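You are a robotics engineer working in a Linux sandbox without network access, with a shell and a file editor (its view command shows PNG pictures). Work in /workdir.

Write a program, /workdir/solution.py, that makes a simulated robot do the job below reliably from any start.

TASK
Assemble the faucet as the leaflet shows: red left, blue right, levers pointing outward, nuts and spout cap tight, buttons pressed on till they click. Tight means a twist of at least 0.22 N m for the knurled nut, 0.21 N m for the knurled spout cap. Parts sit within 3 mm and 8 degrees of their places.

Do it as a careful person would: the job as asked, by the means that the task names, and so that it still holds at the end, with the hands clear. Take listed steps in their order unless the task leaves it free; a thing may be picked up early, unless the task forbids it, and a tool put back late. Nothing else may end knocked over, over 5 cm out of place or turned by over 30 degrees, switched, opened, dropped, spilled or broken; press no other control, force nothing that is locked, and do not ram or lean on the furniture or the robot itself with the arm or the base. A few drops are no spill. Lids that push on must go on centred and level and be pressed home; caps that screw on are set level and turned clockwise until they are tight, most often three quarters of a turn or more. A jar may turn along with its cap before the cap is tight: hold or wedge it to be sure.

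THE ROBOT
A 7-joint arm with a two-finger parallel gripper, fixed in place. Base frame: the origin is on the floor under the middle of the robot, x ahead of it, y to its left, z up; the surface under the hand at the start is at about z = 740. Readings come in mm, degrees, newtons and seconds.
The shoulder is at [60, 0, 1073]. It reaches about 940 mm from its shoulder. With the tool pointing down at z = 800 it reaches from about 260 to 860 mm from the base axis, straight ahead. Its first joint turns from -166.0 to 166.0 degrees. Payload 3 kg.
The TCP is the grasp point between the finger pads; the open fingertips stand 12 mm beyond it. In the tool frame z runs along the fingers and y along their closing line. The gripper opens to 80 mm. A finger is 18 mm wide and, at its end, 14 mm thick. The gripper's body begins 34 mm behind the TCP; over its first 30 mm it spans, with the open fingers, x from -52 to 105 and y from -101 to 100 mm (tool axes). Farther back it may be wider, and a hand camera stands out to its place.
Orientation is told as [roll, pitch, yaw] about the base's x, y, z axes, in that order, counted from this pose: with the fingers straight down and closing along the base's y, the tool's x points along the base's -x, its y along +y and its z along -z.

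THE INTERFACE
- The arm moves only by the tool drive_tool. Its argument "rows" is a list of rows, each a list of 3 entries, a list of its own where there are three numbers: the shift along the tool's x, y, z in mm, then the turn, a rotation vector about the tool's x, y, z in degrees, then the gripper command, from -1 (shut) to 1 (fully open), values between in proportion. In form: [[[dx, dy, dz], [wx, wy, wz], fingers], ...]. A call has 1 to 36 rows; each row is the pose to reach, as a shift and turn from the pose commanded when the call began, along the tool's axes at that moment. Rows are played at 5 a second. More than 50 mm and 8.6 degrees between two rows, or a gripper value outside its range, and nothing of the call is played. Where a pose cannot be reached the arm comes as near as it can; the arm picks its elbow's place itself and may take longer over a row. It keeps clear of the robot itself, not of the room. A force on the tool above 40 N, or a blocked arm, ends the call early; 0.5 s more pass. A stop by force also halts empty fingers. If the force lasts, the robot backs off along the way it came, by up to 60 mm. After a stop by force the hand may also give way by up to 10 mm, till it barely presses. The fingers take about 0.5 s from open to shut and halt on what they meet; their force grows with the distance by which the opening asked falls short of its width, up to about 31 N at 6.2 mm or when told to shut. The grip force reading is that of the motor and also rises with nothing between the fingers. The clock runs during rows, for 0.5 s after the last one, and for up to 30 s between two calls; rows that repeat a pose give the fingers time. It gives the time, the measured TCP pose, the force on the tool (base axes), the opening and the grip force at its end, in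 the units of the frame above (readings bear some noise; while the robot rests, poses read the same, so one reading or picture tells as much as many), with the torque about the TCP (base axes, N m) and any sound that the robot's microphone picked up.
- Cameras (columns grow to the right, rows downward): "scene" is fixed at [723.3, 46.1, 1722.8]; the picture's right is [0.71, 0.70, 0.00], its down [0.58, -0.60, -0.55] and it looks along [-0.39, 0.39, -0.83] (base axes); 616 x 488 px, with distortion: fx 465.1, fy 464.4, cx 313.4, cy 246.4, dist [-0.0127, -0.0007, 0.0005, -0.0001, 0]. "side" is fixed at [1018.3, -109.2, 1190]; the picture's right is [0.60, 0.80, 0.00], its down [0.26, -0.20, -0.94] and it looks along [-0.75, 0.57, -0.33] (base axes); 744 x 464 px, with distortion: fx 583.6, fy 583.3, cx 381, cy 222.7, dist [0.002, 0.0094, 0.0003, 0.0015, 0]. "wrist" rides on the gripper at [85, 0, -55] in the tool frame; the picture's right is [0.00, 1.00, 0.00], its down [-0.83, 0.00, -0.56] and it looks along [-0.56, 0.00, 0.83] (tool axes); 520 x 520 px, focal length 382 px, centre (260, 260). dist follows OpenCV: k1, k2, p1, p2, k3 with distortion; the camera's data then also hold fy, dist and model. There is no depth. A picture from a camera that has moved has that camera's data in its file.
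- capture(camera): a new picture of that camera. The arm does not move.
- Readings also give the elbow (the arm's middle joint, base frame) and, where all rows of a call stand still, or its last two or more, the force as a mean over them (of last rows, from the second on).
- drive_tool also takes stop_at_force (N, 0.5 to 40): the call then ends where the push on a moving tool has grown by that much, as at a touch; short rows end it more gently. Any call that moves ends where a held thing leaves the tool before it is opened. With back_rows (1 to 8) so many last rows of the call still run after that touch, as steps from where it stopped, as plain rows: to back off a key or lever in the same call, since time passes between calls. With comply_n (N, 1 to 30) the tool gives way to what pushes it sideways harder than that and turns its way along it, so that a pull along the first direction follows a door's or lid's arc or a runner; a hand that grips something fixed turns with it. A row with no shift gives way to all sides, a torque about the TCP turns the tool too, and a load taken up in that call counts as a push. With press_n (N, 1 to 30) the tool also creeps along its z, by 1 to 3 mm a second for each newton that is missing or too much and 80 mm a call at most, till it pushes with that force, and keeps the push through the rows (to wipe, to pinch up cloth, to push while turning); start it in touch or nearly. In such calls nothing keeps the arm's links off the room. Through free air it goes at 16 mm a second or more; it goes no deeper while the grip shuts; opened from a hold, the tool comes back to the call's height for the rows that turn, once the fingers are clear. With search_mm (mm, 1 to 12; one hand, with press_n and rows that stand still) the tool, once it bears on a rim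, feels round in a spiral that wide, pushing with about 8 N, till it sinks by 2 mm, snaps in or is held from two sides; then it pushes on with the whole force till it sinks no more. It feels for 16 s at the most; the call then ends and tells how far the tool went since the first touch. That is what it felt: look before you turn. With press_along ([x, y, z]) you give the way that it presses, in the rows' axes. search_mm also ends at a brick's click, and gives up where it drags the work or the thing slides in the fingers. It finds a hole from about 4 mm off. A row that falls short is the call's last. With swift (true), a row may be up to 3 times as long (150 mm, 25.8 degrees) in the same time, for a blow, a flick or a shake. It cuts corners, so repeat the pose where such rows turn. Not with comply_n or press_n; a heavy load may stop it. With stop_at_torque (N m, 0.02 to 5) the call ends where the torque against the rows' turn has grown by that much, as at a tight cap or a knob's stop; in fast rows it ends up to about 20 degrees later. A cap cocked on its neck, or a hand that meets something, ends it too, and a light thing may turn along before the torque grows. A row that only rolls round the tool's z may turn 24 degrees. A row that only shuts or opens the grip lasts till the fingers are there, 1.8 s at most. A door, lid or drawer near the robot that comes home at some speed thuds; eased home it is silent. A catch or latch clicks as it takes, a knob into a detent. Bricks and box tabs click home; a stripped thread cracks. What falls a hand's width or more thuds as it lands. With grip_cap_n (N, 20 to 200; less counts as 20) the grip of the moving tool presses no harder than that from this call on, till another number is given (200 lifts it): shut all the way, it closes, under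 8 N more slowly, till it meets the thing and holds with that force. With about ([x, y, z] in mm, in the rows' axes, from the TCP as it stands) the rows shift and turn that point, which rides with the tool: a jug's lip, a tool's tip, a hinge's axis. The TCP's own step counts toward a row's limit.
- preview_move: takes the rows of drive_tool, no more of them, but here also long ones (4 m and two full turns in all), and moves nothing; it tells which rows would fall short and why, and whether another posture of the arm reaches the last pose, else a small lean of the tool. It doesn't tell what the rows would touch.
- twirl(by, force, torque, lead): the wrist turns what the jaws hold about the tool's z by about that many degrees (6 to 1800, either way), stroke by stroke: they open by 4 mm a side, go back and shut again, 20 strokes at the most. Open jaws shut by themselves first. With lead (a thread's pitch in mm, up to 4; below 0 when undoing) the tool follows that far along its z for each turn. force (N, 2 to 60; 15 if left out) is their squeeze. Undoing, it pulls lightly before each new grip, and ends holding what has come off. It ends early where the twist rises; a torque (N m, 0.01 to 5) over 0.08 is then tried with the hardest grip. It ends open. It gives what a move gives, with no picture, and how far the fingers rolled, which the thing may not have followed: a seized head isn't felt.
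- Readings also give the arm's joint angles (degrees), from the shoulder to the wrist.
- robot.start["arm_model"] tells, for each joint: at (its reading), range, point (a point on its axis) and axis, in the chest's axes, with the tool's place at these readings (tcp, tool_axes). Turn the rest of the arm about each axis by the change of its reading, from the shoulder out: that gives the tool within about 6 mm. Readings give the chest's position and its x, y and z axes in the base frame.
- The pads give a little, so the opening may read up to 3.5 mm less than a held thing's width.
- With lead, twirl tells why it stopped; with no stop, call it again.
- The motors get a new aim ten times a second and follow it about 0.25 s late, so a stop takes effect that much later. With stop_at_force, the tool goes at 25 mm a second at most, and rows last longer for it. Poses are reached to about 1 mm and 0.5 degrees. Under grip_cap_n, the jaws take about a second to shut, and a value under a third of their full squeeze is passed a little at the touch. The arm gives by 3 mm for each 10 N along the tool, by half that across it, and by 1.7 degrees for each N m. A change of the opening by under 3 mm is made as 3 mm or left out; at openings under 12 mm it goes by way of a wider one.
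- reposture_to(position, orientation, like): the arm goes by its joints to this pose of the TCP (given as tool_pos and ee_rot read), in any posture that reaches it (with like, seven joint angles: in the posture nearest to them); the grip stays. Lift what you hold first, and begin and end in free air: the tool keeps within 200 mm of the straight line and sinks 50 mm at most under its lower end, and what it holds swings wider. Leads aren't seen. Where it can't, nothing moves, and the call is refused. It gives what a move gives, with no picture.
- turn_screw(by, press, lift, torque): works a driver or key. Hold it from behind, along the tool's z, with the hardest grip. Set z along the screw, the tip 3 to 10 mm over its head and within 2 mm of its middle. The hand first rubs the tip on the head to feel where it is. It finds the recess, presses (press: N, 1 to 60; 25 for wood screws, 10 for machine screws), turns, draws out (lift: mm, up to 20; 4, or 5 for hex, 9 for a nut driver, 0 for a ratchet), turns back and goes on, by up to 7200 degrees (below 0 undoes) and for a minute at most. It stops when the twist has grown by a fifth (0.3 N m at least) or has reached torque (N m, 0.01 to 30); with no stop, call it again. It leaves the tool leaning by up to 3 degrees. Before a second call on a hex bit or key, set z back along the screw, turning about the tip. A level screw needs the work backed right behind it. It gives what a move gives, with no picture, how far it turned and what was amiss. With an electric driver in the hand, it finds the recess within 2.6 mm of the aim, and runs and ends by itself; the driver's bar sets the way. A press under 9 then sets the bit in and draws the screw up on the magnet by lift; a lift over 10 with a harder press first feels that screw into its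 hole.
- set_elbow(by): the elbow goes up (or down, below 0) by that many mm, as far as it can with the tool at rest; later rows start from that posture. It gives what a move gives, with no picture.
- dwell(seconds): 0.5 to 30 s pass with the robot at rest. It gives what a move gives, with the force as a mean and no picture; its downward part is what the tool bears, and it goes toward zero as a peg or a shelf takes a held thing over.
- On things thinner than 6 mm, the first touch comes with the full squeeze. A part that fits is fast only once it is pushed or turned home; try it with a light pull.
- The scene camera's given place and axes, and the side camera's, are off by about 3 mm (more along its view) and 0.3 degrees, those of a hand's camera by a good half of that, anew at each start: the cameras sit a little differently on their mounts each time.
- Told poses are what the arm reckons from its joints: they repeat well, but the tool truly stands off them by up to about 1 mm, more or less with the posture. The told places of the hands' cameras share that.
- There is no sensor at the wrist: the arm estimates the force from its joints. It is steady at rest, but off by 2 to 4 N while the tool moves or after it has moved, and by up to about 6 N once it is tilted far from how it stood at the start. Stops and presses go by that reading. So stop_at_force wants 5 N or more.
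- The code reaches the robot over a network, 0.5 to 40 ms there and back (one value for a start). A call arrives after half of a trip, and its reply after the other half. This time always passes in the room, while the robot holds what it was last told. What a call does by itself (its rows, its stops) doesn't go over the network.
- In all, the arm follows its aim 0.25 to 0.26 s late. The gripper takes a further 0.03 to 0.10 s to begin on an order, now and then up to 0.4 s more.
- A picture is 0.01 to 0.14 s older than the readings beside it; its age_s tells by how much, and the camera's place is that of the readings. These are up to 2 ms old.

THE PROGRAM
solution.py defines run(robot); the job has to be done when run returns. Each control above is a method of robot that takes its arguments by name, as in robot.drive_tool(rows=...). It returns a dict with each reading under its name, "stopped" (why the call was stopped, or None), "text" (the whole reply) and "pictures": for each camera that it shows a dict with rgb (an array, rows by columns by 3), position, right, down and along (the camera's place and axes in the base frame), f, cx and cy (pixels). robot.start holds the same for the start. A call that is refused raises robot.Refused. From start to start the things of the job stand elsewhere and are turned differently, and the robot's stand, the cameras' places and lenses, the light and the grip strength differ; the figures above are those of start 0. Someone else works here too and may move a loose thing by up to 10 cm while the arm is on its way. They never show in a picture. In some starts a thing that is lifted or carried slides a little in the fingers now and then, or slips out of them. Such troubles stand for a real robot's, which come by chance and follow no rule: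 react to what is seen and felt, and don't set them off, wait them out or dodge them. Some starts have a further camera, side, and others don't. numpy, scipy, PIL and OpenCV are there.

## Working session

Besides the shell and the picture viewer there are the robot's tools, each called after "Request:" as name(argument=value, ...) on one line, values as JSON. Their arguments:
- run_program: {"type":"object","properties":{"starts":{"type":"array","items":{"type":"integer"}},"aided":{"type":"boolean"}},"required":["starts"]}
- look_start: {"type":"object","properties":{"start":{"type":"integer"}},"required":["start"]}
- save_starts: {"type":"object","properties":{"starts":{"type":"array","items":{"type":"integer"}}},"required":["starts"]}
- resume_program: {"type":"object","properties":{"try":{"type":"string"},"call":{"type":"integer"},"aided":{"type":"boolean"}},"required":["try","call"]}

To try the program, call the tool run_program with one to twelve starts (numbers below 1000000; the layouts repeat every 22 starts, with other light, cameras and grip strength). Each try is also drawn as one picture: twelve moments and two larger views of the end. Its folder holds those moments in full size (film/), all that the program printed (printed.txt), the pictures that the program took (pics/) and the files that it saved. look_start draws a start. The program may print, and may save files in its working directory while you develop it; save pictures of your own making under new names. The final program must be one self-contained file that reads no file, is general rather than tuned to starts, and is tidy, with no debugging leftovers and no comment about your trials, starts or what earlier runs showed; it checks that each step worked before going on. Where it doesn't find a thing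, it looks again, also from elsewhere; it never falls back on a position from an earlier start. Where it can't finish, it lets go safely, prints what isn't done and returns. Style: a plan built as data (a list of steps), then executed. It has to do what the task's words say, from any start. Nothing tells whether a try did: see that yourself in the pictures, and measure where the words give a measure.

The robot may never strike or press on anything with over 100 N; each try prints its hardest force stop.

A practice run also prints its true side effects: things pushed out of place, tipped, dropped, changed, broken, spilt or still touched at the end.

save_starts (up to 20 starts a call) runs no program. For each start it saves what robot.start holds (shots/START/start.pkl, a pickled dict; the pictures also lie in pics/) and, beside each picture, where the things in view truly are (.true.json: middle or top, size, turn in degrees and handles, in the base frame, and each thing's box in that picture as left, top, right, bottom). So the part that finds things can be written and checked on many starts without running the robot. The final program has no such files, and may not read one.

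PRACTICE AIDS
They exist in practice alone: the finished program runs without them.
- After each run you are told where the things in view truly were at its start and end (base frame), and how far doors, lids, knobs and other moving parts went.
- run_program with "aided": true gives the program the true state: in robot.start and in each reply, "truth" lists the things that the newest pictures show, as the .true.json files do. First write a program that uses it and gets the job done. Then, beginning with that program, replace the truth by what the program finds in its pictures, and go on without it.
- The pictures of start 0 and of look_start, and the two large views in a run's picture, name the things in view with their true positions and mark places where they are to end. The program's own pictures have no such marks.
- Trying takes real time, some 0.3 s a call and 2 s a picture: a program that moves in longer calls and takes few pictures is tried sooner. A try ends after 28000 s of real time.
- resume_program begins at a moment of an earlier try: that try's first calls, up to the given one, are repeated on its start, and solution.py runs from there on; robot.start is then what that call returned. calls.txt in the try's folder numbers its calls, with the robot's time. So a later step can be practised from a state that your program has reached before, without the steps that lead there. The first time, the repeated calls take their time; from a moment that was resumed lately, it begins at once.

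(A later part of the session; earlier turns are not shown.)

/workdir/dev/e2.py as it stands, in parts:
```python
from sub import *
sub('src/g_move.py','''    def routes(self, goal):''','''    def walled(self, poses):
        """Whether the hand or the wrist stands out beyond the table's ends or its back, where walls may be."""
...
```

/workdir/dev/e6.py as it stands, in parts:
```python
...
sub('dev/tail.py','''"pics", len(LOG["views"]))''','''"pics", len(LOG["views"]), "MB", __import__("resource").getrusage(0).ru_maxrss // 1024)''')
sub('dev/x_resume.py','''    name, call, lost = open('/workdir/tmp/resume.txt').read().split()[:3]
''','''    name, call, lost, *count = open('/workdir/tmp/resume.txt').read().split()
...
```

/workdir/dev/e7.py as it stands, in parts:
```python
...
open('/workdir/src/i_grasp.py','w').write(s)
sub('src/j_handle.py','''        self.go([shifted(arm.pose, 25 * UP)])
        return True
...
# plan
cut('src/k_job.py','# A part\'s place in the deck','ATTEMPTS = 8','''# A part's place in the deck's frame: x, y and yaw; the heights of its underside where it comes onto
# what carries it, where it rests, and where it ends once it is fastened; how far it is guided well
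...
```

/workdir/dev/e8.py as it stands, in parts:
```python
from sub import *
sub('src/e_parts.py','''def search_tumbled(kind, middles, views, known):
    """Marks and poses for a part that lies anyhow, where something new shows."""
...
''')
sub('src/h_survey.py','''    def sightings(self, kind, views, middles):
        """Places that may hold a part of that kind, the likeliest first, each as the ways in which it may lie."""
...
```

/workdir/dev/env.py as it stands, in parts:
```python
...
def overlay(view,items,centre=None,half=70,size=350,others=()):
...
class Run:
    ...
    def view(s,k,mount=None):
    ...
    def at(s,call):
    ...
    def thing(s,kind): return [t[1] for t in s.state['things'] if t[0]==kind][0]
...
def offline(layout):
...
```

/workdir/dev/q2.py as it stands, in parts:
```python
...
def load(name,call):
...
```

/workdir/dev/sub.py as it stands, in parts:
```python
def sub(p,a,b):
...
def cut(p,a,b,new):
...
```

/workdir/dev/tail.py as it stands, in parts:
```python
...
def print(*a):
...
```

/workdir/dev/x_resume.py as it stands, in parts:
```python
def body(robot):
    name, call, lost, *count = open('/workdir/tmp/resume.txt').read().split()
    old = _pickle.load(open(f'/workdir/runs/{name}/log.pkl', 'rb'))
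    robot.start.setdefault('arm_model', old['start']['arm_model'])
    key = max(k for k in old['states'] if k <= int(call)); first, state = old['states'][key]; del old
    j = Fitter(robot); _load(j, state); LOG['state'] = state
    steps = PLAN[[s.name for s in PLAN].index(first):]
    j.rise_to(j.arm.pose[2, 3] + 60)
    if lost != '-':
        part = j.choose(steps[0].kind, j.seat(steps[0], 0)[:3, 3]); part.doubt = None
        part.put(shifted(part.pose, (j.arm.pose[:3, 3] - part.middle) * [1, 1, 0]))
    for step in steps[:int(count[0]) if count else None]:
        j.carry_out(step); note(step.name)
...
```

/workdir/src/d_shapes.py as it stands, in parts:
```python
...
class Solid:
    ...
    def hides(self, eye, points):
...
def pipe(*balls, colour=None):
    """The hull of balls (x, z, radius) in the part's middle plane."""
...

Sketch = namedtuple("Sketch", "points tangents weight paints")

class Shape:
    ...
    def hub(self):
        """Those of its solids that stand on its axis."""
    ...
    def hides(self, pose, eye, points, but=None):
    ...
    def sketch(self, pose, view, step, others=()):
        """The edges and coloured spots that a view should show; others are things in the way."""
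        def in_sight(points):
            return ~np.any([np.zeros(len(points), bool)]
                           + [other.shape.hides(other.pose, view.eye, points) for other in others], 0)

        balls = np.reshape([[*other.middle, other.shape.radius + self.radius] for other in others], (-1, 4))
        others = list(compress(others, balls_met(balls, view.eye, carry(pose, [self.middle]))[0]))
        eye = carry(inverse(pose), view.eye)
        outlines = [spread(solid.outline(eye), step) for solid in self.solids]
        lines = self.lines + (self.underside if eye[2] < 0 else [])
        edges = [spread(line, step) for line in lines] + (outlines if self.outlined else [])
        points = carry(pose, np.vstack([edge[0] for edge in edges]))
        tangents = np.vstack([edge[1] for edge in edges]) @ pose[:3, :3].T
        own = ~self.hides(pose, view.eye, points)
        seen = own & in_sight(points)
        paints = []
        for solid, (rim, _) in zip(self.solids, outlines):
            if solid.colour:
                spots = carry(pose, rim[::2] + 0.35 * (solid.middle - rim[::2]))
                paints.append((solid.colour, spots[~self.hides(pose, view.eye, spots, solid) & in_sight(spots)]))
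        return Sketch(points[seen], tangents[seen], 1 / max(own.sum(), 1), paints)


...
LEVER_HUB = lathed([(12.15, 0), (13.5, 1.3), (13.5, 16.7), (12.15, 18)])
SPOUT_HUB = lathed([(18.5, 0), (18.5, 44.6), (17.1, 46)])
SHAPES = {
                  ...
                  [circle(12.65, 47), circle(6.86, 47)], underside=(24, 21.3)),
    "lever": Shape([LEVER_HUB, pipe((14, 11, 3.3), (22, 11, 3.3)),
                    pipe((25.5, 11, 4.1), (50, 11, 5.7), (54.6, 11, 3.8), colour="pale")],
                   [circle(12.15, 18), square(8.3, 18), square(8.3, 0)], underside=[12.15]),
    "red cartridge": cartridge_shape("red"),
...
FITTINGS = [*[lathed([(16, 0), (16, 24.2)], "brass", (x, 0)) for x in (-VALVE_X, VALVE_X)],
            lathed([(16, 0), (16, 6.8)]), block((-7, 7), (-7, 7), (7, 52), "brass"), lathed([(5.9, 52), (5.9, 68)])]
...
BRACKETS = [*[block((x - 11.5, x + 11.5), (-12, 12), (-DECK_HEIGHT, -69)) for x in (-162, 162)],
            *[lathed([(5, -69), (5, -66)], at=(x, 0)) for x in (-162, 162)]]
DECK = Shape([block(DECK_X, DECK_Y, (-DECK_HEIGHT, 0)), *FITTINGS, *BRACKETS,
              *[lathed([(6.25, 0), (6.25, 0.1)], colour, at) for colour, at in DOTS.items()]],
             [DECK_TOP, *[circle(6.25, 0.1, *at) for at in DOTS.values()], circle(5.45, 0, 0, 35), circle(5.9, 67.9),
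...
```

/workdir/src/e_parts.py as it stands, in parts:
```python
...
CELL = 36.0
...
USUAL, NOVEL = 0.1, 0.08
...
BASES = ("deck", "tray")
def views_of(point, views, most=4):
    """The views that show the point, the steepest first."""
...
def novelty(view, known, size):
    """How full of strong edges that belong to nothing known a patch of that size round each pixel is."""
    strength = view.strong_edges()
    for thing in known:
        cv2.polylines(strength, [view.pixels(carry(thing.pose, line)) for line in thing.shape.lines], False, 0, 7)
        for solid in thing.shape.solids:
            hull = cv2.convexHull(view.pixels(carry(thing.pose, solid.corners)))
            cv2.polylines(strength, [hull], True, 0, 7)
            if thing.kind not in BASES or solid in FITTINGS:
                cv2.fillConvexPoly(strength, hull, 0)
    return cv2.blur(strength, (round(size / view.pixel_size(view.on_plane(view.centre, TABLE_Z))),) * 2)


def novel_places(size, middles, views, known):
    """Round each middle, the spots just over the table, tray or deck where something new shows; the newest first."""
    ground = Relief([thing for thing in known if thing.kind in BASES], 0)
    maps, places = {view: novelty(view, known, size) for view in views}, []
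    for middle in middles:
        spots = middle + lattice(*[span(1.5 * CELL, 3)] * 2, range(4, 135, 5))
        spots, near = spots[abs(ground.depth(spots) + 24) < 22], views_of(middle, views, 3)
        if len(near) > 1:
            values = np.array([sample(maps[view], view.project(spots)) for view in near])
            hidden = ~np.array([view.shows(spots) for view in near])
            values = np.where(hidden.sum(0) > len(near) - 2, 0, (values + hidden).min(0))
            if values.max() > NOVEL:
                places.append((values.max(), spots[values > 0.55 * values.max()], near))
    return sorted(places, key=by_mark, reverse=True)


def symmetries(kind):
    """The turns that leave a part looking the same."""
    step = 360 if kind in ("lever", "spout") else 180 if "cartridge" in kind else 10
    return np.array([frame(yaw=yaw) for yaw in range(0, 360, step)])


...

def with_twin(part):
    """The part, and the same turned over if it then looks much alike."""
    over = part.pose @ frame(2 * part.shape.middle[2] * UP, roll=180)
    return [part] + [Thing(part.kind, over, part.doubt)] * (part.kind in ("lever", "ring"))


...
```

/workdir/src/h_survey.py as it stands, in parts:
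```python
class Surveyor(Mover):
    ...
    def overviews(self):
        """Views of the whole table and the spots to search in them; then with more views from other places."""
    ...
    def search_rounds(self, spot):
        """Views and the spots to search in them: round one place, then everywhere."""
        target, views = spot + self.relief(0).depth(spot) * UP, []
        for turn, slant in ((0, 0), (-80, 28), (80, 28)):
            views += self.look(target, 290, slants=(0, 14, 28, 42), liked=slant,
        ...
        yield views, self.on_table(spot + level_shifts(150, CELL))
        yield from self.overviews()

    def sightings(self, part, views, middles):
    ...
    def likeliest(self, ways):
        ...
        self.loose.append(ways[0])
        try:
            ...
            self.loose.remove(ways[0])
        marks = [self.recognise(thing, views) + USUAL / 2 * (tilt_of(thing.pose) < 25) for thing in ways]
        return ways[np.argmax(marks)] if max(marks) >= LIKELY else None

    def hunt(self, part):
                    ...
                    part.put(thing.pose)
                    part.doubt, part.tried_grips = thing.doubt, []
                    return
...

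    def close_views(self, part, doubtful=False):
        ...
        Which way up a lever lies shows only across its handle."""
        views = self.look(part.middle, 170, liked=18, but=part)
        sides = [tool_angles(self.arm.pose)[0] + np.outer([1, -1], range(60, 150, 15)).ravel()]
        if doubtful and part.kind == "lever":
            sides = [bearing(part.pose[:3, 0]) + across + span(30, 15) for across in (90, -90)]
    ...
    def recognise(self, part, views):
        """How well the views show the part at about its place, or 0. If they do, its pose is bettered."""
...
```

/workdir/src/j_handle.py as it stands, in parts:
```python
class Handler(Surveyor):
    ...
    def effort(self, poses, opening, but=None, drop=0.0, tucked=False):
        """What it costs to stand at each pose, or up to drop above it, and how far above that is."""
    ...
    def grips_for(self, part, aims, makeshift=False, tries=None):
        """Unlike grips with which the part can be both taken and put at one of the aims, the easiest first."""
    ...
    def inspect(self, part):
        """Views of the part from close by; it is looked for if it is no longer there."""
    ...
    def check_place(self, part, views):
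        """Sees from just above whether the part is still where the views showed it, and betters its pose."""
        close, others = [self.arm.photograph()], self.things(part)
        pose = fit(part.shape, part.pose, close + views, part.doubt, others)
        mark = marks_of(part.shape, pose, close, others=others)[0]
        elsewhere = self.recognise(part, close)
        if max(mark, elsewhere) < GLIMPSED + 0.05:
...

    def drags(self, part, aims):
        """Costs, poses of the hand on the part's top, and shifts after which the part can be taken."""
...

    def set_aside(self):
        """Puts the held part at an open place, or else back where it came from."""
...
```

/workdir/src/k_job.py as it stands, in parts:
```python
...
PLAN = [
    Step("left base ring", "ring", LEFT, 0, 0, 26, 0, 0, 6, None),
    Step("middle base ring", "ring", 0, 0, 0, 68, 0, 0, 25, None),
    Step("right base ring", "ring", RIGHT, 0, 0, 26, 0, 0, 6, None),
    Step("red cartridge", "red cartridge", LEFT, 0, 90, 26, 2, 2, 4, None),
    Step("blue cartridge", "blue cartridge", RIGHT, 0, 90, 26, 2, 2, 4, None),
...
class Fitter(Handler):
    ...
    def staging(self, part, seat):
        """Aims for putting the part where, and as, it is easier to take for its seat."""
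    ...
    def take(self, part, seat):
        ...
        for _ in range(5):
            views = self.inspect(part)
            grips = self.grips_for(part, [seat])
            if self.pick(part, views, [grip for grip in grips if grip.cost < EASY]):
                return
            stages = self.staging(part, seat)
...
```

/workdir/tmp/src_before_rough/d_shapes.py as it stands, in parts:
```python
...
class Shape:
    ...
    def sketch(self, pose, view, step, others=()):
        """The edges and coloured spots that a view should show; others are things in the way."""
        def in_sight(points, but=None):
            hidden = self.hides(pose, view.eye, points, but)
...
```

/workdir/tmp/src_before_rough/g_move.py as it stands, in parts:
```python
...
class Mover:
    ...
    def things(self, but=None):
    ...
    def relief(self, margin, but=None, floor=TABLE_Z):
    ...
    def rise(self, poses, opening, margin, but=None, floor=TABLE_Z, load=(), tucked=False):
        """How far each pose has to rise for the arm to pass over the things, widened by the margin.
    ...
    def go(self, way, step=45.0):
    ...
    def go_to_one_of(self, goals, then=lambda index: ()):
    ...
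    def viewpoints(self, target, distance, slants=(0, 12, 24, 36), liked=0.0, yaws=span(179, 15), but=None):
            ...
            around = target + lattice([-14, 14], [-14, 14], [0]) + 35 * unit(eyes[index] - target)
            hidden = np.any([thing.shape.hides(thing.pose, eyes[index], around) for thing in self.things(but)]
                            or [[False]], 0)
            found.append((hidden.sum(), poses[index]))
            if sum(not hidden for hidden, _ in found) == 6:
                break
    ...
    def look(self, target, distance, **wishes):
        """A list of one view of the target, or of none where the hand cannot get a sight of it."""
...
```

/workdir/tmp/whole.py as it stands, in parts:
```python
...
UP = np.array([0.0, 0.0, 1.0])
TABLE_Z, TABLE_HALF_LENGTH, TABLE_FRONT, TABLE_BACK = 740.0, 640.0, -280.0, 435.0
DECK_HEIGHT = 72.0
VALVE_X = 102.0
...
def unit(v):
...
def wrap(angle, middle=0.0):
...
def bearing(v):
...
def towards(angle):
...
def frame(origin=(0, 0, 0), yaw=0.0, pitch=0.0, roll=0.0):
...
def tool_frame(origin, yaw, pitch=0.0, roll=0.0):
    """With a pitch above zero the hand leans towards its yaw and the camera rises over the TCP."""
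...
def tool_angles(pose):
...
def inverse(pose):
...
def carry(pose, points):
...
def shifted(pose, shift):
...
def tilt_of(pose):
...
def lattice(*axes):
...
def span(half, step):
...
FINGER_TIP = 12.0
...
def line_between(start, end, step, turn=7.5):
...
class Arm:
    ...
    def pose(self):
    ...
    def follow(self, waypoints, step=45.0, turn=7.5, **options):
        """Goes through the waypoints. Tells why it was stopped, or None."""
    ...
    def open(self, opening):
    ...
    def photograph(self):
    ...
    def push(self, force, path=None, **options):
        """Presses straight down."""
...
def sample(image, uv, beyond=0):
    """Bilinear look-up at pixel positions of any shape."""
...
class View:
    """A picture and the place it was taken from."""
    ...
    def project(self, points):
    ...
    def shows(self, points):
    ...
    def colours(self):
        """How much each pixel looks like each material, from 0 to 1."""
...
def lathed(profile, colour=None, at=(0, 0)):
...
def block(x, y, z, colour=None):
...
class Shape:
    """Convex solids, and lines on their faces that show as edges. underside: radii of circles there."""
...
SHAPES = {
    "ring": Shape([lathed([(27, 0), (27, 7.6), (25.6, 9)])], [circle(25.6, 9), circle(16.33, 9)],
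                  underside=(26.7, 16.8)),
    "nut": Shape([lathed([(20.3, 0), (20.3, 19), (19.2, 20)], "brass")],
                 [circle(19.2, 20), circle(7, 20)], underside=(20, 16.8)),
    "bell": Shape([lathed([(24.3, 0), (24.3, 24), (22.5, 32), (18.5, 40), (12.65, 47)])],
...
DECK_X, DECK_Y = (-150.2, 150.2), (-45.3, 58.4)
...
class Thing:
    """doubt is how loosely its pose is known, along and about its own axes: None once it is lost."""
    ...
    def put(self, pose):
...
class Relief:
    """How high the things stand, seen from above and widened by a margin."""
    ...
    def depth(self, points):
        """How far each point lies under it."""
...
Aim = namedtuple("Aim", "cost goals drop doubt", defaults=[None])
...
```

View /workdir/tmp/a.png

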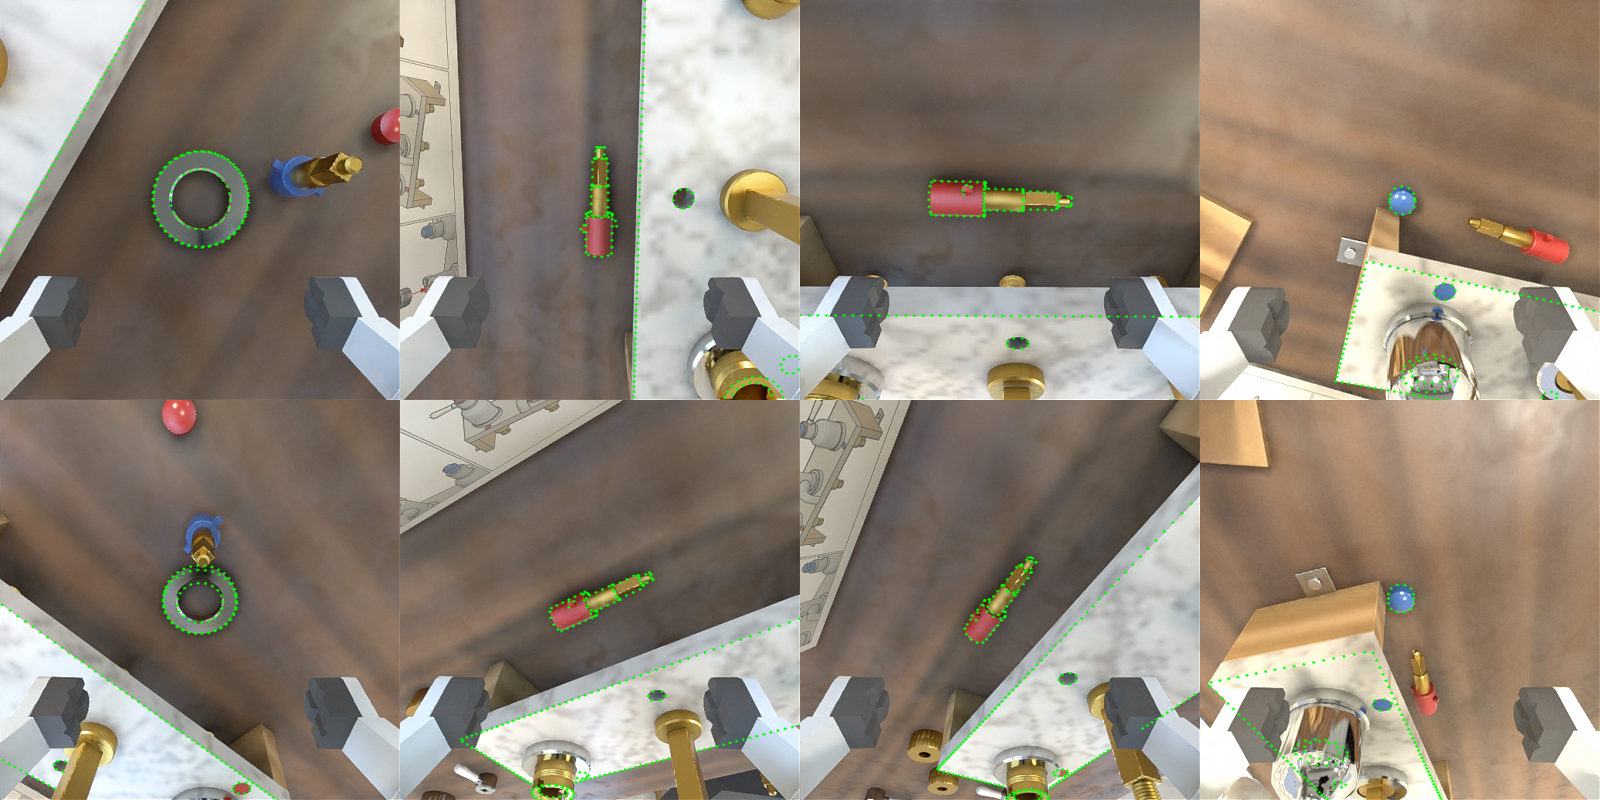

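```bash
cd /workdir/dev; cat > q3.py <<'EOF'
from env import *
r=Run('030_start99');D=r.thing('deck')
best=[]
for k,(i,tool,op) in enumerate(r.L['views']):
    cam=inverse(D)@tool@r.mount;e=cam[:3,3];d=unit(np.array([0,0,-50])-e)
    if d@cam[:3,2]>0.85 and abs(d[1])>0.5: best.append((d[2],k,e.round()))
best.sort(reverse=True);print(best[:6])
S=Shape([block(DECK_X,DECK_Y,(-12,0)),*[block(x,DECK_Y,(-72,-12)) for x in ((-150.2,-136),(136,150.2))],*[lathed([(8,-42),(8,-12)],None,(x,0)) for x in (-102,0,102)]])
ims=[overlay(r.view(k),[(S,D)],None,260,780) for _,k,_ in best[:2]]
side=pickle.load(open('/workdir/shots/0/start.pkl','rb'))['pictures']
v=View(side['side']);j=offline(0)
ims.append(overlay(v,[(S,j.deck.pose)],j.deck.pose[:3,3]-30*UP,130,780))
r2=Run('030_start93');v=r2.at(325);ims.append(overlay(v,[(S,r2.thing('deck'))],None,260,780))
cv2.imwrite('/workdir/tmp/a.png',np.vstack([np.hstack(ims[:2]),np.hstack(ims[2:])]))
EOF
OMP_NUM_THREADS=1 python3 q3.py
```

```text
[(np.float64(-0.615525778003524), 35, array([-203., -235.,  193.])), (np.float64(-0.6186694957159746), 80, array([  67., -149.,   78.])), (np.float64(-0.6259907551093518), 109, array([  67., -149.,   81.])), (np.float64(-0.6562602360528117), 245, array([ 156., -144.,  135.])), (np.float64(-0.6799320403233197), 67, array([ 131., -137.,  125.])), (np.float64(-0.6826299345452603), 93, array([ 113., -115.,  100.]))]
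```

View /workdir/tmp/a.png

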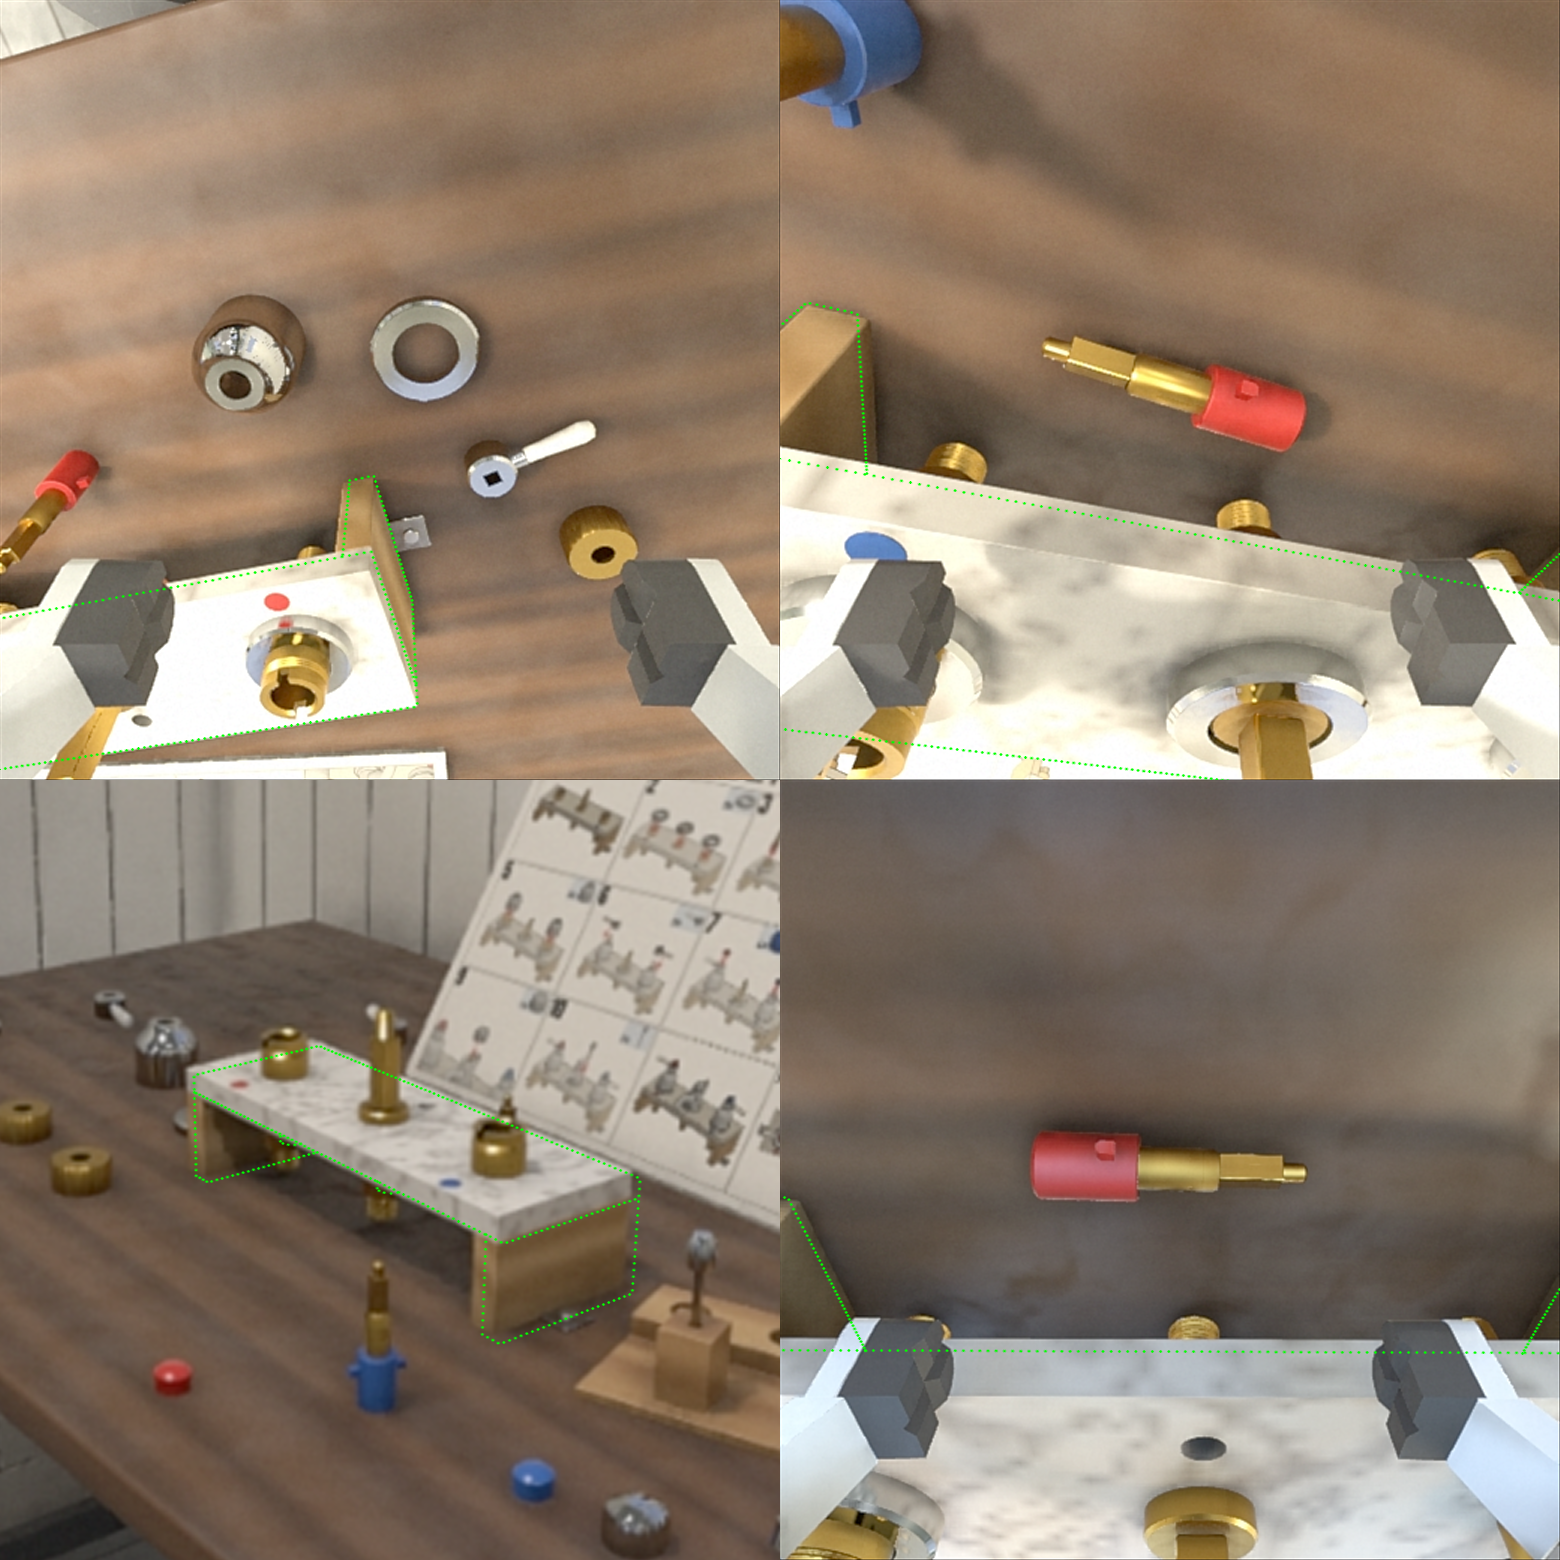

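```bash
cd /workdir/dev; cat > q3.py <<'EOF'
from env import *
ims=[]
for name,call in (('030_start97',895),('030_start103',1879),('030_start103',1662),('030_start99',1286),('030_start97',974),('030_start95',721)):
    r=Run(name)
    m=[m for m in r.L['marks'] if m[0]=='recognise' and m[1]==call]
    ks=[k for k,v in enumerate(r.L['views']) if call-13<v[0]<call];vs=[r.view(k) for k in ks]
    best=max(m,key=lambda x:x[5])
    print(name,call,[(round(tilt_of(x[4])),round(x[5],2),round(carry(x[4],[0,0,9])[2],1)) for x in m],[(round(wrap(tool_angles(v.tool)[0]-bearing(best[4][:3,0]))),round(34-tool_angles(v.tool)[1])) for v in vs])
    if len(ims)<6:
        b=min(m,key=lambda x:tilt_of(x[4])-100*x[5])
        ims+=[overlay(v,[(SHAPES['lever'],b[4])],carry(b[4],[22,0,9]),100,500) for v in vs][-3:]
cv2.imwrite('/workdir/tmp/a.png',np.vstack([np.hstack(ims[:3]),np.hstack(ims[3:6])]))
EOF
OMP_NUM_THREADS=1 python3 q3.py
```

```text
030_start97 895 [(0, np.float64(0.65), np.float64(749.4)), (180, np.float64(0.73), np.float64(749.7)), (5, np.float64(0.69), np.float64(749.3)), (179, np.float64(0.72), np.float64(749.9)), (130, np.float64(0.4), np.float64(752.3)), (49, np.float64(0.38), np.float64(751.0))] [(-179, 12), (121, 36), (-119, 36)]
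030_start103 1879 [(0, np.float64(0.63), np.float64(748.8)), (180, np.float64(0.67), np.float64(749.2)), (42, np.float64(0.38), np.float64(746.4)), (143, np.float64(0.39), np.float64(749.2))] [(-10, 24), (60, 36), (-60, 36)]
030_start103 1662 [(0, np.float64(0.63), np.float64(748.8)), (180, np.float64(0.69), np.float64(749.2)), (5, np.float64(0.63), np.float64(747.8)), (179, np.float64(0.7), np.float64(748.9))] [(-64, 12), (60, 36), (-60, 36)]
030_start99 1286 [(0, np.float64(0.67), np.float64(749.4)), (180, np.float64(0.75), np.float64(749.5)), (74, np.float64(0.43), np.float64(748.5)), (108, np.float64(0.49), np.float64(749.1))] [(115, 12), (73, 36), (-62, 36)]
030_start97 974 [(0, np.float64(0.72), np.float64(748.5)), (180, np.float64(0.62), np.float64(748.8)), (7, np.float64(0.61), np.float64(749.0)), (169, np.float64(0.57), np.float64(749.1))] [(-147, 24), (120, 36), (-90, 36)]
030_start95 721 [(0, np.float64(0.73), np.float64(748.2)), (180, np.float64(0.65), np.float64(748.6)), (1, np.float64(0.73), np.float64(748.5)), (175, np.float64(0.69), np.float64(748.6))] [(145, 12), (74, 24), (-105, 36)]
```

View /workdir/tmp/a.png

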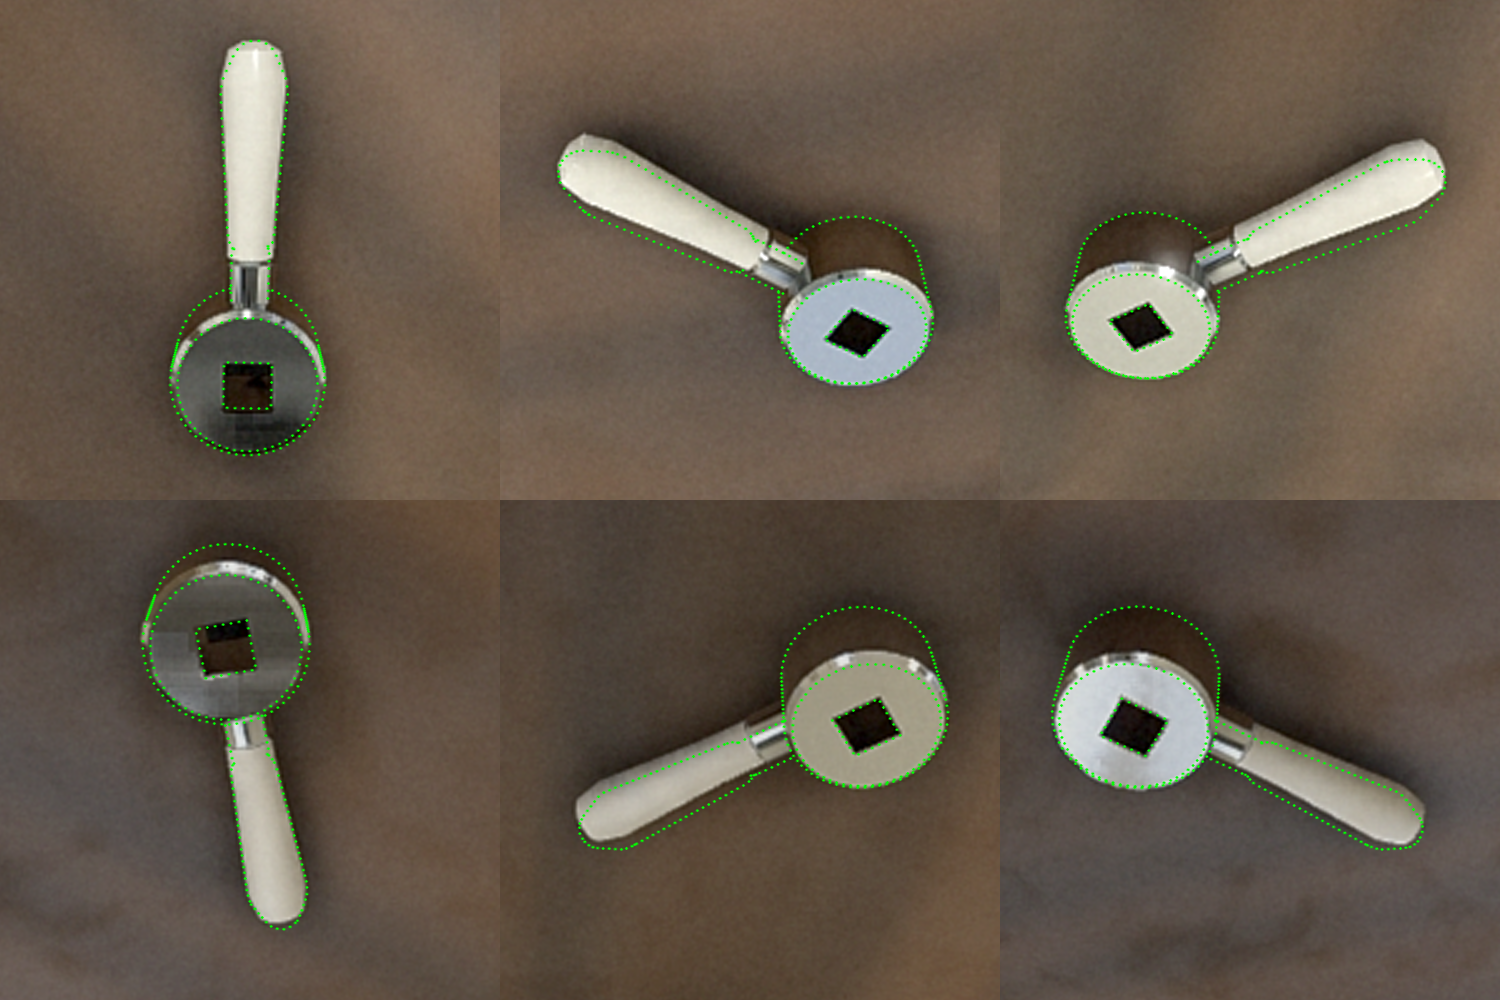

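```bash
cd /workdir/dev; cat > q4.py <<'EOF'
from sub import *
sub('src/d_shapes.py','''SPOUT_HUB =''','''LEVER_HANDLE = pipe((25.5, 11, 4.1), (50, 11, 5.7), (54.6, 11, 3.8), colour="pale")
SPOUT_HUB =''')
sub('src/d_shapes.py','''pipe((14, 11, 3.3), (22, 11, 3.3)),
                    pipe((25.5, 11, 4.1), (50, 11, 5.7), (54.6, 11, 3.8), colour="pale")],
''','''pipe((14, 11, 3.3), (22, 11, 3.3)), LEVER_HANDLE],
''')
sub('src/d_shapes.py','''DECK = Shape([block(DECK_X, DECK_Y, (-DECK_HEIGHT, 0)), *FITTINGS, *BRACKETS,
''','''WALLS = [block((x - 7.6, x + 7.6), DECK_Y, (-DECK_HEIGHT, -16)) for x in (-142.6, 142.6)]
TAILS = [lathed([(9, -60), (14, -45), (14, -16)], at=(x, 0)) for x in (-VALVE_X, 0, VALVE_X)]
DECK = Shape([block(DECK_X, DECK_Y, (-16, 0)), *FITTINGS, *BRACKETS, *WALLS, *TAILS,
''')
sub('src/e_parts.py','if thing.kind not in BASES or solid in FITTINGS:','if thing.kind not in BASES or solid in FITTINGS + TAILS:')
cut('src/e_parts.py','def novel_places(','def symmetries(','''def novel_places(size, middles, views, known):
    """Round each middle, the spots just over the table, tray or deck where something new shows; the newest first."""
    bases = [thing for thing in known if thing.kind in BASES]
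    ground, maps, places = Relief(bases, 0), {view: novelty(view, known, size) for view in views}, []
    for middle in middles:
        spots, near = middle + lattice(*[span(1.5 * CELL, 3)] * 2, range(4, 135, 5)), views_of(middle, views, 3)
        spots = spots[(abs(ground.depth(spots) + 24) < 22) | (spots[:, 2] < TABLE_Z + 30)]
        if len(near) > 1:
            hidden = np.array([hidden_by(bases, view.eye, spots) | ~view.shows(spots) for view in near])
            values = np.array([sample(maps[view], view.project(spots)) for view in near])
            values = np.where(hidden.sum(0) > len(near) - 2, 0, (values + hidden).min(0))
            if values.max() > NOVEL:
                clear = list(compress(near, ~hidden[:, values.argmax()]))
                places.append((values.max(), spots[values > 0.55 * values.max()], clear))
    return sorted(places, key=by_mark, reverse=True)


''')
sub('src/e_parts.py','''def with_twin(part):''','''def favour(part, views):
    """What counts for a way to lie besides its edges: standing upright, or a lever's handle being on the white."""
    if part.kind != "lever":
        return USUAL / 2 * (tilt_of(part.pose) < 25)
    handle = carry(part.pose, LEVER_HANDLE.corners)
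    found = sum(view.colours["pale"].at(view.project(handle)).sum(0) for view in views) + np.array([0, 1])
    return 0.6 * (found[0] / found[1] - 0.75)


def with_twin(part):''')
sub('src/h_survey.py','self.recognise(thing, views) + USUAL / 2 * (tilt_of(thing.pose) < 25) for','self.recognise(thing, views) + favour(thing, views) for')
cut('src/d_shapes.py','''        def in_sight(points, but''' if 0 else '        def in_sight(points):','        balls = np.reshape','')
sub('src/d_shapes.py','own & in_sight(points)','own & ~hidden_by(others, view.eye, points)')
sub('src/d_shapes.py','''                paints.append((solid.colour, spots[~self.hides(pose, view.eye, spots, solid) & in_sight(spots)]))
''','''                hidden = self.hides(pose, view.eye, spots, solid) | hidden_by(others, view.eye, spots)
                paints.append((solid.colour, spots[~hidden]))
''')
sub('src/d_shapes.py','''Sketch = namedtuple''','''def hidden_by(things, eye, points):
    return np.any([np.zeros(len(points), bool)] + [thing.shape.hides(thing.pose, eye, points) for thing in things], 0)


Sketch = namedtuple''')
sub('src/g_move.py','''            hidden = np.any([thing.shape.hides(thing.pose, eyes[index], around) for thing in self.things(but)]
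                            or [[False]], 0)
            found.append((hidden.sum(), poses[index]))
''','''            found.append((hidden_by(self.things(but), eyes[index], around).sum(), poses[index]))
''')
sub('src/h_survey.py','''round one place, then everywhere."""''','''round one place, under the deck, then everywhere."""''')
sub('src/h_survey.py','''        yield from self.overviews()
''','''        for y, facing in zip(DECK_Y, (90, -90)):
            yaws, views = bearing(self.deck.pose[:3, 0]) + facing + span(20, 10), []
            for x, turn in ((-25, -42), (0, 0), (25, 42)):
                views += self.look(carry(self.deck.pose, [x, y, -62]), 260, slants=(36, 44, 52), liked=52,
                                   yaws=yaws + np.sign(y) * turn, but=self.deck)
            yield views, carry(self.deck.pose, lattice(span(110, CELL), [y - 20, y + 20], [-DECK_HEIGHT]))
        yield from self.overviews()
''')
sub('src/h_survey.py','''        views = self.look(part.middle, 170, liked=18, but=part)
        sides = [tool_angles(self.arm.pose)[0] + np.outer([1, -1], range(60, 150, 15)).ravel()]
''','''        low = self.relief(8, part).depth(part.middle) > 30
        views = self.look(part.middle, 170, slants=range(0, 50 if low else 40, 12), liked=18 + 24 * low, but=part)
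        sides = [tool_angles(self.arm.pose)[0] + np.outer([1, -1], range(45 if low else 60, 150, 15)).ravel()]
''')
sub('src/j_handle.py','''        close, others = [self.arm.photograph()], self.things(part)
''','''        close, others = [self.arm.photograph()], self.things(part)
        if hidden_by(others, close[0].eye, carry(part.pose, part.shape.corners)).mean() > 0.6:
            return
''')
cut('src/j_handle.py','    def drags(','    def set_aside(','''    def bearings_on(self, part):
        """Costs, openings and poses for bearing on the part with both fingertips or with one, the easiest first."""
        points = carry(part.pose, part.shape.filling).astype(np.float32)
        spots = cv2.kmeans(points, 5, None, (cv2.TERM_CRITERIA_MAX_ITER, 10, 0), 1, cv2.KMEANS_PP_CENTERS)[2]
        spots = np.vstack([spots[:5 * (part.shape.radius > 15)], carry(part.pose, part.shape.hub.middle)])
        spots[:, 2] += Relief([part], 4).depth(spots)
        found = []
        for opening, sides in ((0, [0]), (80, (-47, 47))):
            ways = lattice(range(0, 360, 10), (-24, -12, 0, 15, 30, 45, 60), sides)
            hands = [tool_frame((0, 0, 0), yaw, lean) @ frame((9 * np.sign(lean), side, -FINGER_TIP))
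                     for yaw, lean, side in ways]
            for spot in spots:
                tools = frame(spot) @ np.array(hands)
                costs = self.effort(tools, opening, part, tucked=True)[0] + abs(ways[:, 1]) / 70 + opening / 160
                costs += np.linalg.norm((spot - points.mean(0))[:2]) / 20 + (part.high[2] - spot[2]) / 8
                found += [(cost, opening, tool) for cost, tool in zip(costs, tools) if np.isfinite(cost)]
        return sorted(found, key=by_mark)

    def drags(self, part, aims):
        """Costs, openings, poses on the part and shifts that leave it where it can be taken."""
        pose, corners, ground = part.pose, carry(part.pose, part.shape.corners), self.relief(0, part)
        bearings = self.bearings_on(part)
        for angle, length in lattice(range(0, 360, 30), (35, 70, 105)) if bearings else ():
            shifts = np.outer(np.linspace(0, length, 8), towards(angle))
            depths = ground.depth(corners + shifts[:, None]).max(1)
            if depths[-1] > 8 or depths.max() > max(depths[0], 0) + 2:
                continue
            for cost, opening, tool in bearings[::len(bearings) // 40 + 1]:
                path = np.array([shifted(tool, shift + lift * UP) for lift in (0, 9) for shift in shifts])
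                cost += self.effort(path, opening, part, tucked=True)[0].max()
                if np.isfinite(cost) and self.rise(path[-1:], opening, 3, part)[0] <= 0:
                    part.put(shifted(pose, shifts[-1] + min(depths[-1], 0) * UP))
                    grips = self.grips_for(part, aims, True, 250)
                    part.put(pose)
                    if grips:
                        yield cost + grips[0].cost + abs(depths[-1]) / 4 + length / 70, opening, tool, shifts[-1]
                    break

    def drag(self, part, aims):
        """Draws the part out of a tight spot under the fingertips. Tells whether there was a way."""
        arm, drags = self.arm, sorted(self.drags(part, aims), key=by_mark)[:4]
        ways = [[shifted(tool, shift + 9 * UP), shifted(tool, 9 * UP)] for _, _, tool, shift in drags]
        index = self.go_to_one_of([shifted(way[0], (self.rise(way[0][None], 80, 8)[0].clip(15) + 10) * UP)
                                   for way in ways], lambda index: ways[index])
        if index is None:
            return False
        _, opening, tool, shift = drags[index]
        arm.open(opening)
        part.doubt, part.tried_grips = None, []
        if not arm.follow(ways[index], step=5, stop_at_force=8):
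            arm.follow([shifted(tool, -4 * UP)], step=2.5, stop_at_force=6)
            arm.push(6, [arm.pose] * 3 + line_between(arm.pose, shifted(arm.pose, shift), 5))
            part.put(shifted(part.pose, shift))
        self.go([shifted(arm.pose, 9 * UP), ways[index][0], shifted(ways[index][0], 25 * UP)], step=12)
        return True

''')
sub('src/h_survey.py','part.doubt, part.tried_grips = thing.doubt, []','part.doubt = thing.doubt')
sub('src/k_job.py','''            views = self.inspect(part)
            grips =''','''            views = self.inspect(part)
            if len(part.tried_grips) > 2 and self.drag(part, self.staging(part, seat)):
                continue
            grips =''')
EOF
python3 q4.py; cat > q3.py <<'EOF'
from env import *
for name,call in (('030_start97',895),('030_start103',1879),('030_start103',1662),('030_start99',1286),('030_start97',974),('030_start95',721)):
    r=Run(name)
    m=[m for m in r.L['marks'] if m[0]=='recognise' and m[1]==call]
    ks=[k for k,v in enumerate(r.L['views']) if call-13<v[0]<call];vs=[r.view(k) for k in ks]
    print(name,call,[(round(tilt_of(x[4])),round(float(x[5]),2),round(float(favour(Thing('lever',x[4]),vs)),2)) for x in m])
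EOF
OMP_NUM_THREADS=1 python3 q3.py; cat > q.py <<'EOF'
from q2 import *
for name,call in (('030_start93',203),('030_start93',328),('030_start99',1568),('029_start90',442),('029_start85',515),('029_start88',530),('029_start90',1502),('029_start92',1785)):
    r,j,p,vs=load(name,call);t=time.time()
    step=[s for s in PLAN if s.name==r.L['states'][max(k for k in r.L['states'] if k<=call)][0]][0]
    seat=Aim(0,[j.seat(step,step.rest)],step.drop);st=j.staging(p,seat)
    d=sorted(j.drags(p,st),key=by_mark)
    print(call,p.kind,len(j.bearings_on(p)),[(round(float(c),1),o,(tool_angles(t_)[:2]-[bearing(j.deck.pose[:3,0]),0]).round().tolist(),(j.deck.pose[:3,:3].T@s)[:2].round().tolist()) for c,o,t_,s in d[:3]],round(time.time()-t),flush=True)
EOF
OMP_NUM_THREADS=1 python3 q.py
```

```text
030_start97 895 [(0, 0.65, 0.03), (180, 0.73, 0.12), (5, 0.69, 0.1), (179, 0.72, 0.12), (130, 0.4, 0.11), (49, 0.38, 0.11)]
030_start103 1879 [(0, 0.63, -0.03), (180, 0.67, 0.04), (42, 0.38, 0.06), (143, 0.39, 0.03)]
030_start103 1662 [(0, 0.63, 0.0), (180, 0.69, 0.09), (5, 0.63, 0.08), (179, 0.7, 0.09)]
030_start99 1286 [(0, 0.67, 0.04), (180, 0.75, 0.14), (74, 0.43, 0.15), (108, 0.49, 0.14)]
030_start97 974 [(0, 0.72, 0.1), (180, 0.62, -0.01), (7, 0.61, 0.08), (169, 0.57, 0.07)]
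030_start95 721 [(0, 0.73, 0.05), (180, 0.65, -0.03), (1, 0.73, 0.05), (175, 0.69, 0.02)]
203 ring 97 [(26.7, 80, [105.0, 15.0], [-68.0, -18.0]), (26.8, 80, [105.0, 15.0], [-101.0, -27.0]), (28.4, 80, [105.0, 15.0], [-34.0, 9.0])] 20
328 red cartridge 36 [(20.1, 0, [85.0, 30.0], [9.0, 34.0]), (20.2, 0, [85.0, 30.0], [-9.0, 34.0]), (21.0, 0, [85.0, 30.0], [50.0, 49.0])] 23
1568 blue button 0 [] 1
442 red cartridge 1568 [(2.5, 0, [115.0, 0.0], [-25.0, 25.0]), (2.5, 0, [115.0, 0.0], [25.0, 25.0]), (2.9, 0, [115.0, 0.0], [34.0, 9.0])] 18
515 red cartridge 30 [(21.8, 80, [75.0, 0.0], [101.0, -27.0]), (22.0, 80, [65.0, 0.0], [9.0, -34.0]), (23.7, 80, [75.0, 0.0], [-25.0, -25.0])] 19
530 red cartridge 2600 [(4.2, 0, [-130.0, -12.0], [17.0, -30.0]), (4.9, 0, [170.0, 45.0], [-0.0, -35.0]), (8.3, 0, [170.0, 45.0], [35.0, -61.0])] 20
1502 blue button 13 [(2.8, 80, [185.0, -24.0], [18.0, -68.0]), (2.9, 80, [185.0, -24.0], [9.0, -34.0]), (3.1, 80, [195.0, -24.0], [25.0, -25.0])] 8
1785 rod 259 [(7.8, 80, [5.0, 45.0], [9.0, -34.0])] 12
```

```bash
cd /workdir/dev; cat > q4.py <<'EOF'
from sub import *
sub('src/e_parts.py','''    """What counts for a way to lie besides its edges: standing upright, or a lever's handle being on the white."""''',
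'''    """What counts for a way to lie besides its edges: being upright; for a lever, level with its handle on white."""''')
sub('src/e_parts.py','return 0.6 * (found[0] / found[1] - 0.75)','return 0.6 * (found[0] / found[1] - 0.8) + USUAL / 2 * (abs(part.pose[2, 2]) > 0.9999)')
sub('src/j_handle.py','np.vstack([spots[:5 * (part.shape.radius > 15)], carry','np.vstack([spots, carry')
sub('src/j_handle.py','(-24, -12, 0, 15, 30, 45, 60)','(-28, -20, -10, 0, 15, 30, 45, 60)')
sub('src/j_handle.py','''costs += np.linalg.norm((spot - points.mean(0))[:2]) / 20 + (part.high[2] - spot[2]) / 8''','''costs += np.linalg.norm((spot - points.mean(0))[:2]) / part.shape.radius + (part.high[2] - spot[2]) / 8''')
cut('dev/x_resume.py','''    name, call, lost''','''    robot.start.set''','''    for line in open('/workdir/tmp/resume.txt'):
        name, call, lost, *count = line.split()
        old = _pickle.load(open(f'/workdir/runs/{name}/log.pkl', 'rb'))
        if np.linalg.norm(np.subtract(old['calls'][int(call) - 1][2]['tool_pos'], robot.start['tool_pos'])) < 3: break
''')
EOF
python3 q4.py; sed -i 's/^for name,call in .*/for name,call in (("030_start99",1568),):/' q.py; OMP_NUM_THREADS=1 python3 q.py; cd ..; printf '030_start99 339 lost 1\n030_start93 164 lost 1\n030_start93 264 lost 1\n' > tmp/resume.txt; python3 dev/build.py tail x_resume; sed -n '339,340p' runs/030_start99/calls.txt | cut -c1-150
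```

```text
1568 blue button 5 [(8.1, 80, [-40.0, 45.0], [61.0, -35.0]), (8.1, 80, [-40.0, 45.0], [35.0, -61.0]), (8.1, 80, [-40.0, 45.0], [30.0, -17.0])] 7
339 449.5 s drive_tool
340 451.1 s drive_tool
```

Request:
resume_program(try="030_start99", call=339, aided=true)

```text
start 99: the program ran to its end; ended at 554 s after 48 calls; force stops 0; side effects: none; picture: runs/031_start99/film.png
truly, at the start (base frame, mm): base ring middle [442.0, 325.0, 744.0], turned -75.0 degrees; base ring middle [337.0, 194.0, 744.0], turned 92.0 degrees; base ring middle [347.0, 505.0, 744.0], turned 87.0 degrees; red cartridge middle [443.0, -7.0, 780.0], turned 2.0 degrees; bell cover middle [317.0, 396.0, 763.0], turned -95.0 degrees; lever handle middle [488.0, 237.0, 749.0], turned 105.0 degrees; blue cartridge middle [414.0, -128.0, 780.0], turned 99.0 degrees; bell cover middle [396.0, 113.0, 763.0], turned 162.0 degrees; lever handle middle [731.0, 370.0, 749.0], turned 62.0 degrees; spout middle [511.0, -395.0, 777.0], turned -109.0 degrees; lift rod middle [533.0, -299.0, 790.0], turned -109.0 degrees; knurled nut middle [561.0, 269.0, 750.0], turned 171.0 degrees; red button middle [430.0, -207.0, 746.0], turned 161.0 degrees; knurled nut middle [573.0, 406.0, 750.0], turned -48.0 degrees; blue button middle [325.0, -221.0, 746.0], turned 3.0 degrees; knurled spout cap middle [319.0, -331.0, 750.0], turned 163.0 degrees
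truly, at the end (base frame, mm): base ring middle [535.0, 0.0, 816.0], turned 107.0 degrees; base ring middle [535.0, 102.0, 816.0], turned -48.0 degrees; base ring middle [535.0, -102.0, 816.0], turned -5.0 degrees; red cartridge middle [483.0, -41.0, 750.0], turned -6.0 degrees; bell cover middle [317.0, 396.0, 763.0], turned -95.0 degrees; lever handle middle [488.0, 237.0, 749.0], turned 105.0 degrees; blue cartridge middle [414.0, -128.0, 780.0], turned 99.0 degrees; bell cover middle [396.0, 113.0, 763.0], turned 162.0 degrees; lever handle middle [731.0, 370.0, 749.0], turned 62.0 degrees; spout middle [511.0, -395.0, 777.0], turned -109.0 degrees; lift rod middle [533.0, -299.0, 790.0], turned -109.0 degrees; knurled nut middle [561.0, 269.0, 750.0], turned 171.0 degrees; red button middle [430.0, -207.0, 746.0], turned 161.0 degrees; knurled nut middle [573.0, 406.0, 750.0], turned -48.0 degrees; blue button middle [325.0, -221.0, 746.0], turned 3.0 degrees; knurled spout cap middle [319.0, -331.0, 750.0], turned 163.0 degrees
[21] found 41 -52 -62 t90 
[29] drag False
red cartridge: there is no way to take the red cartridge
[38] drag False
red cartridge: there is no way to take the red cartridge
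[47] drag False
red cartridge: there is no way to take the red cartridge
Traceback (most recent call last):
  File "solution.py", line 2175, in run
    try: body(_Proxy(robot))
         ~~~~^^^^^^^^^^^^^^^
  File "solution.py", line 2264, in body
    j.carry_out(step); note(step.name)
    ~~~~~~~~~~~^^^^^^
  File "solution.py", line 1904, in carry_out
    raise Trouble(f"too many attempts at the {step.name} failed")
<run_path>.Trouble: too many attempts at the red cartridge failed

real 110 cpu 76 calls 48 pics 11 MB 235
```

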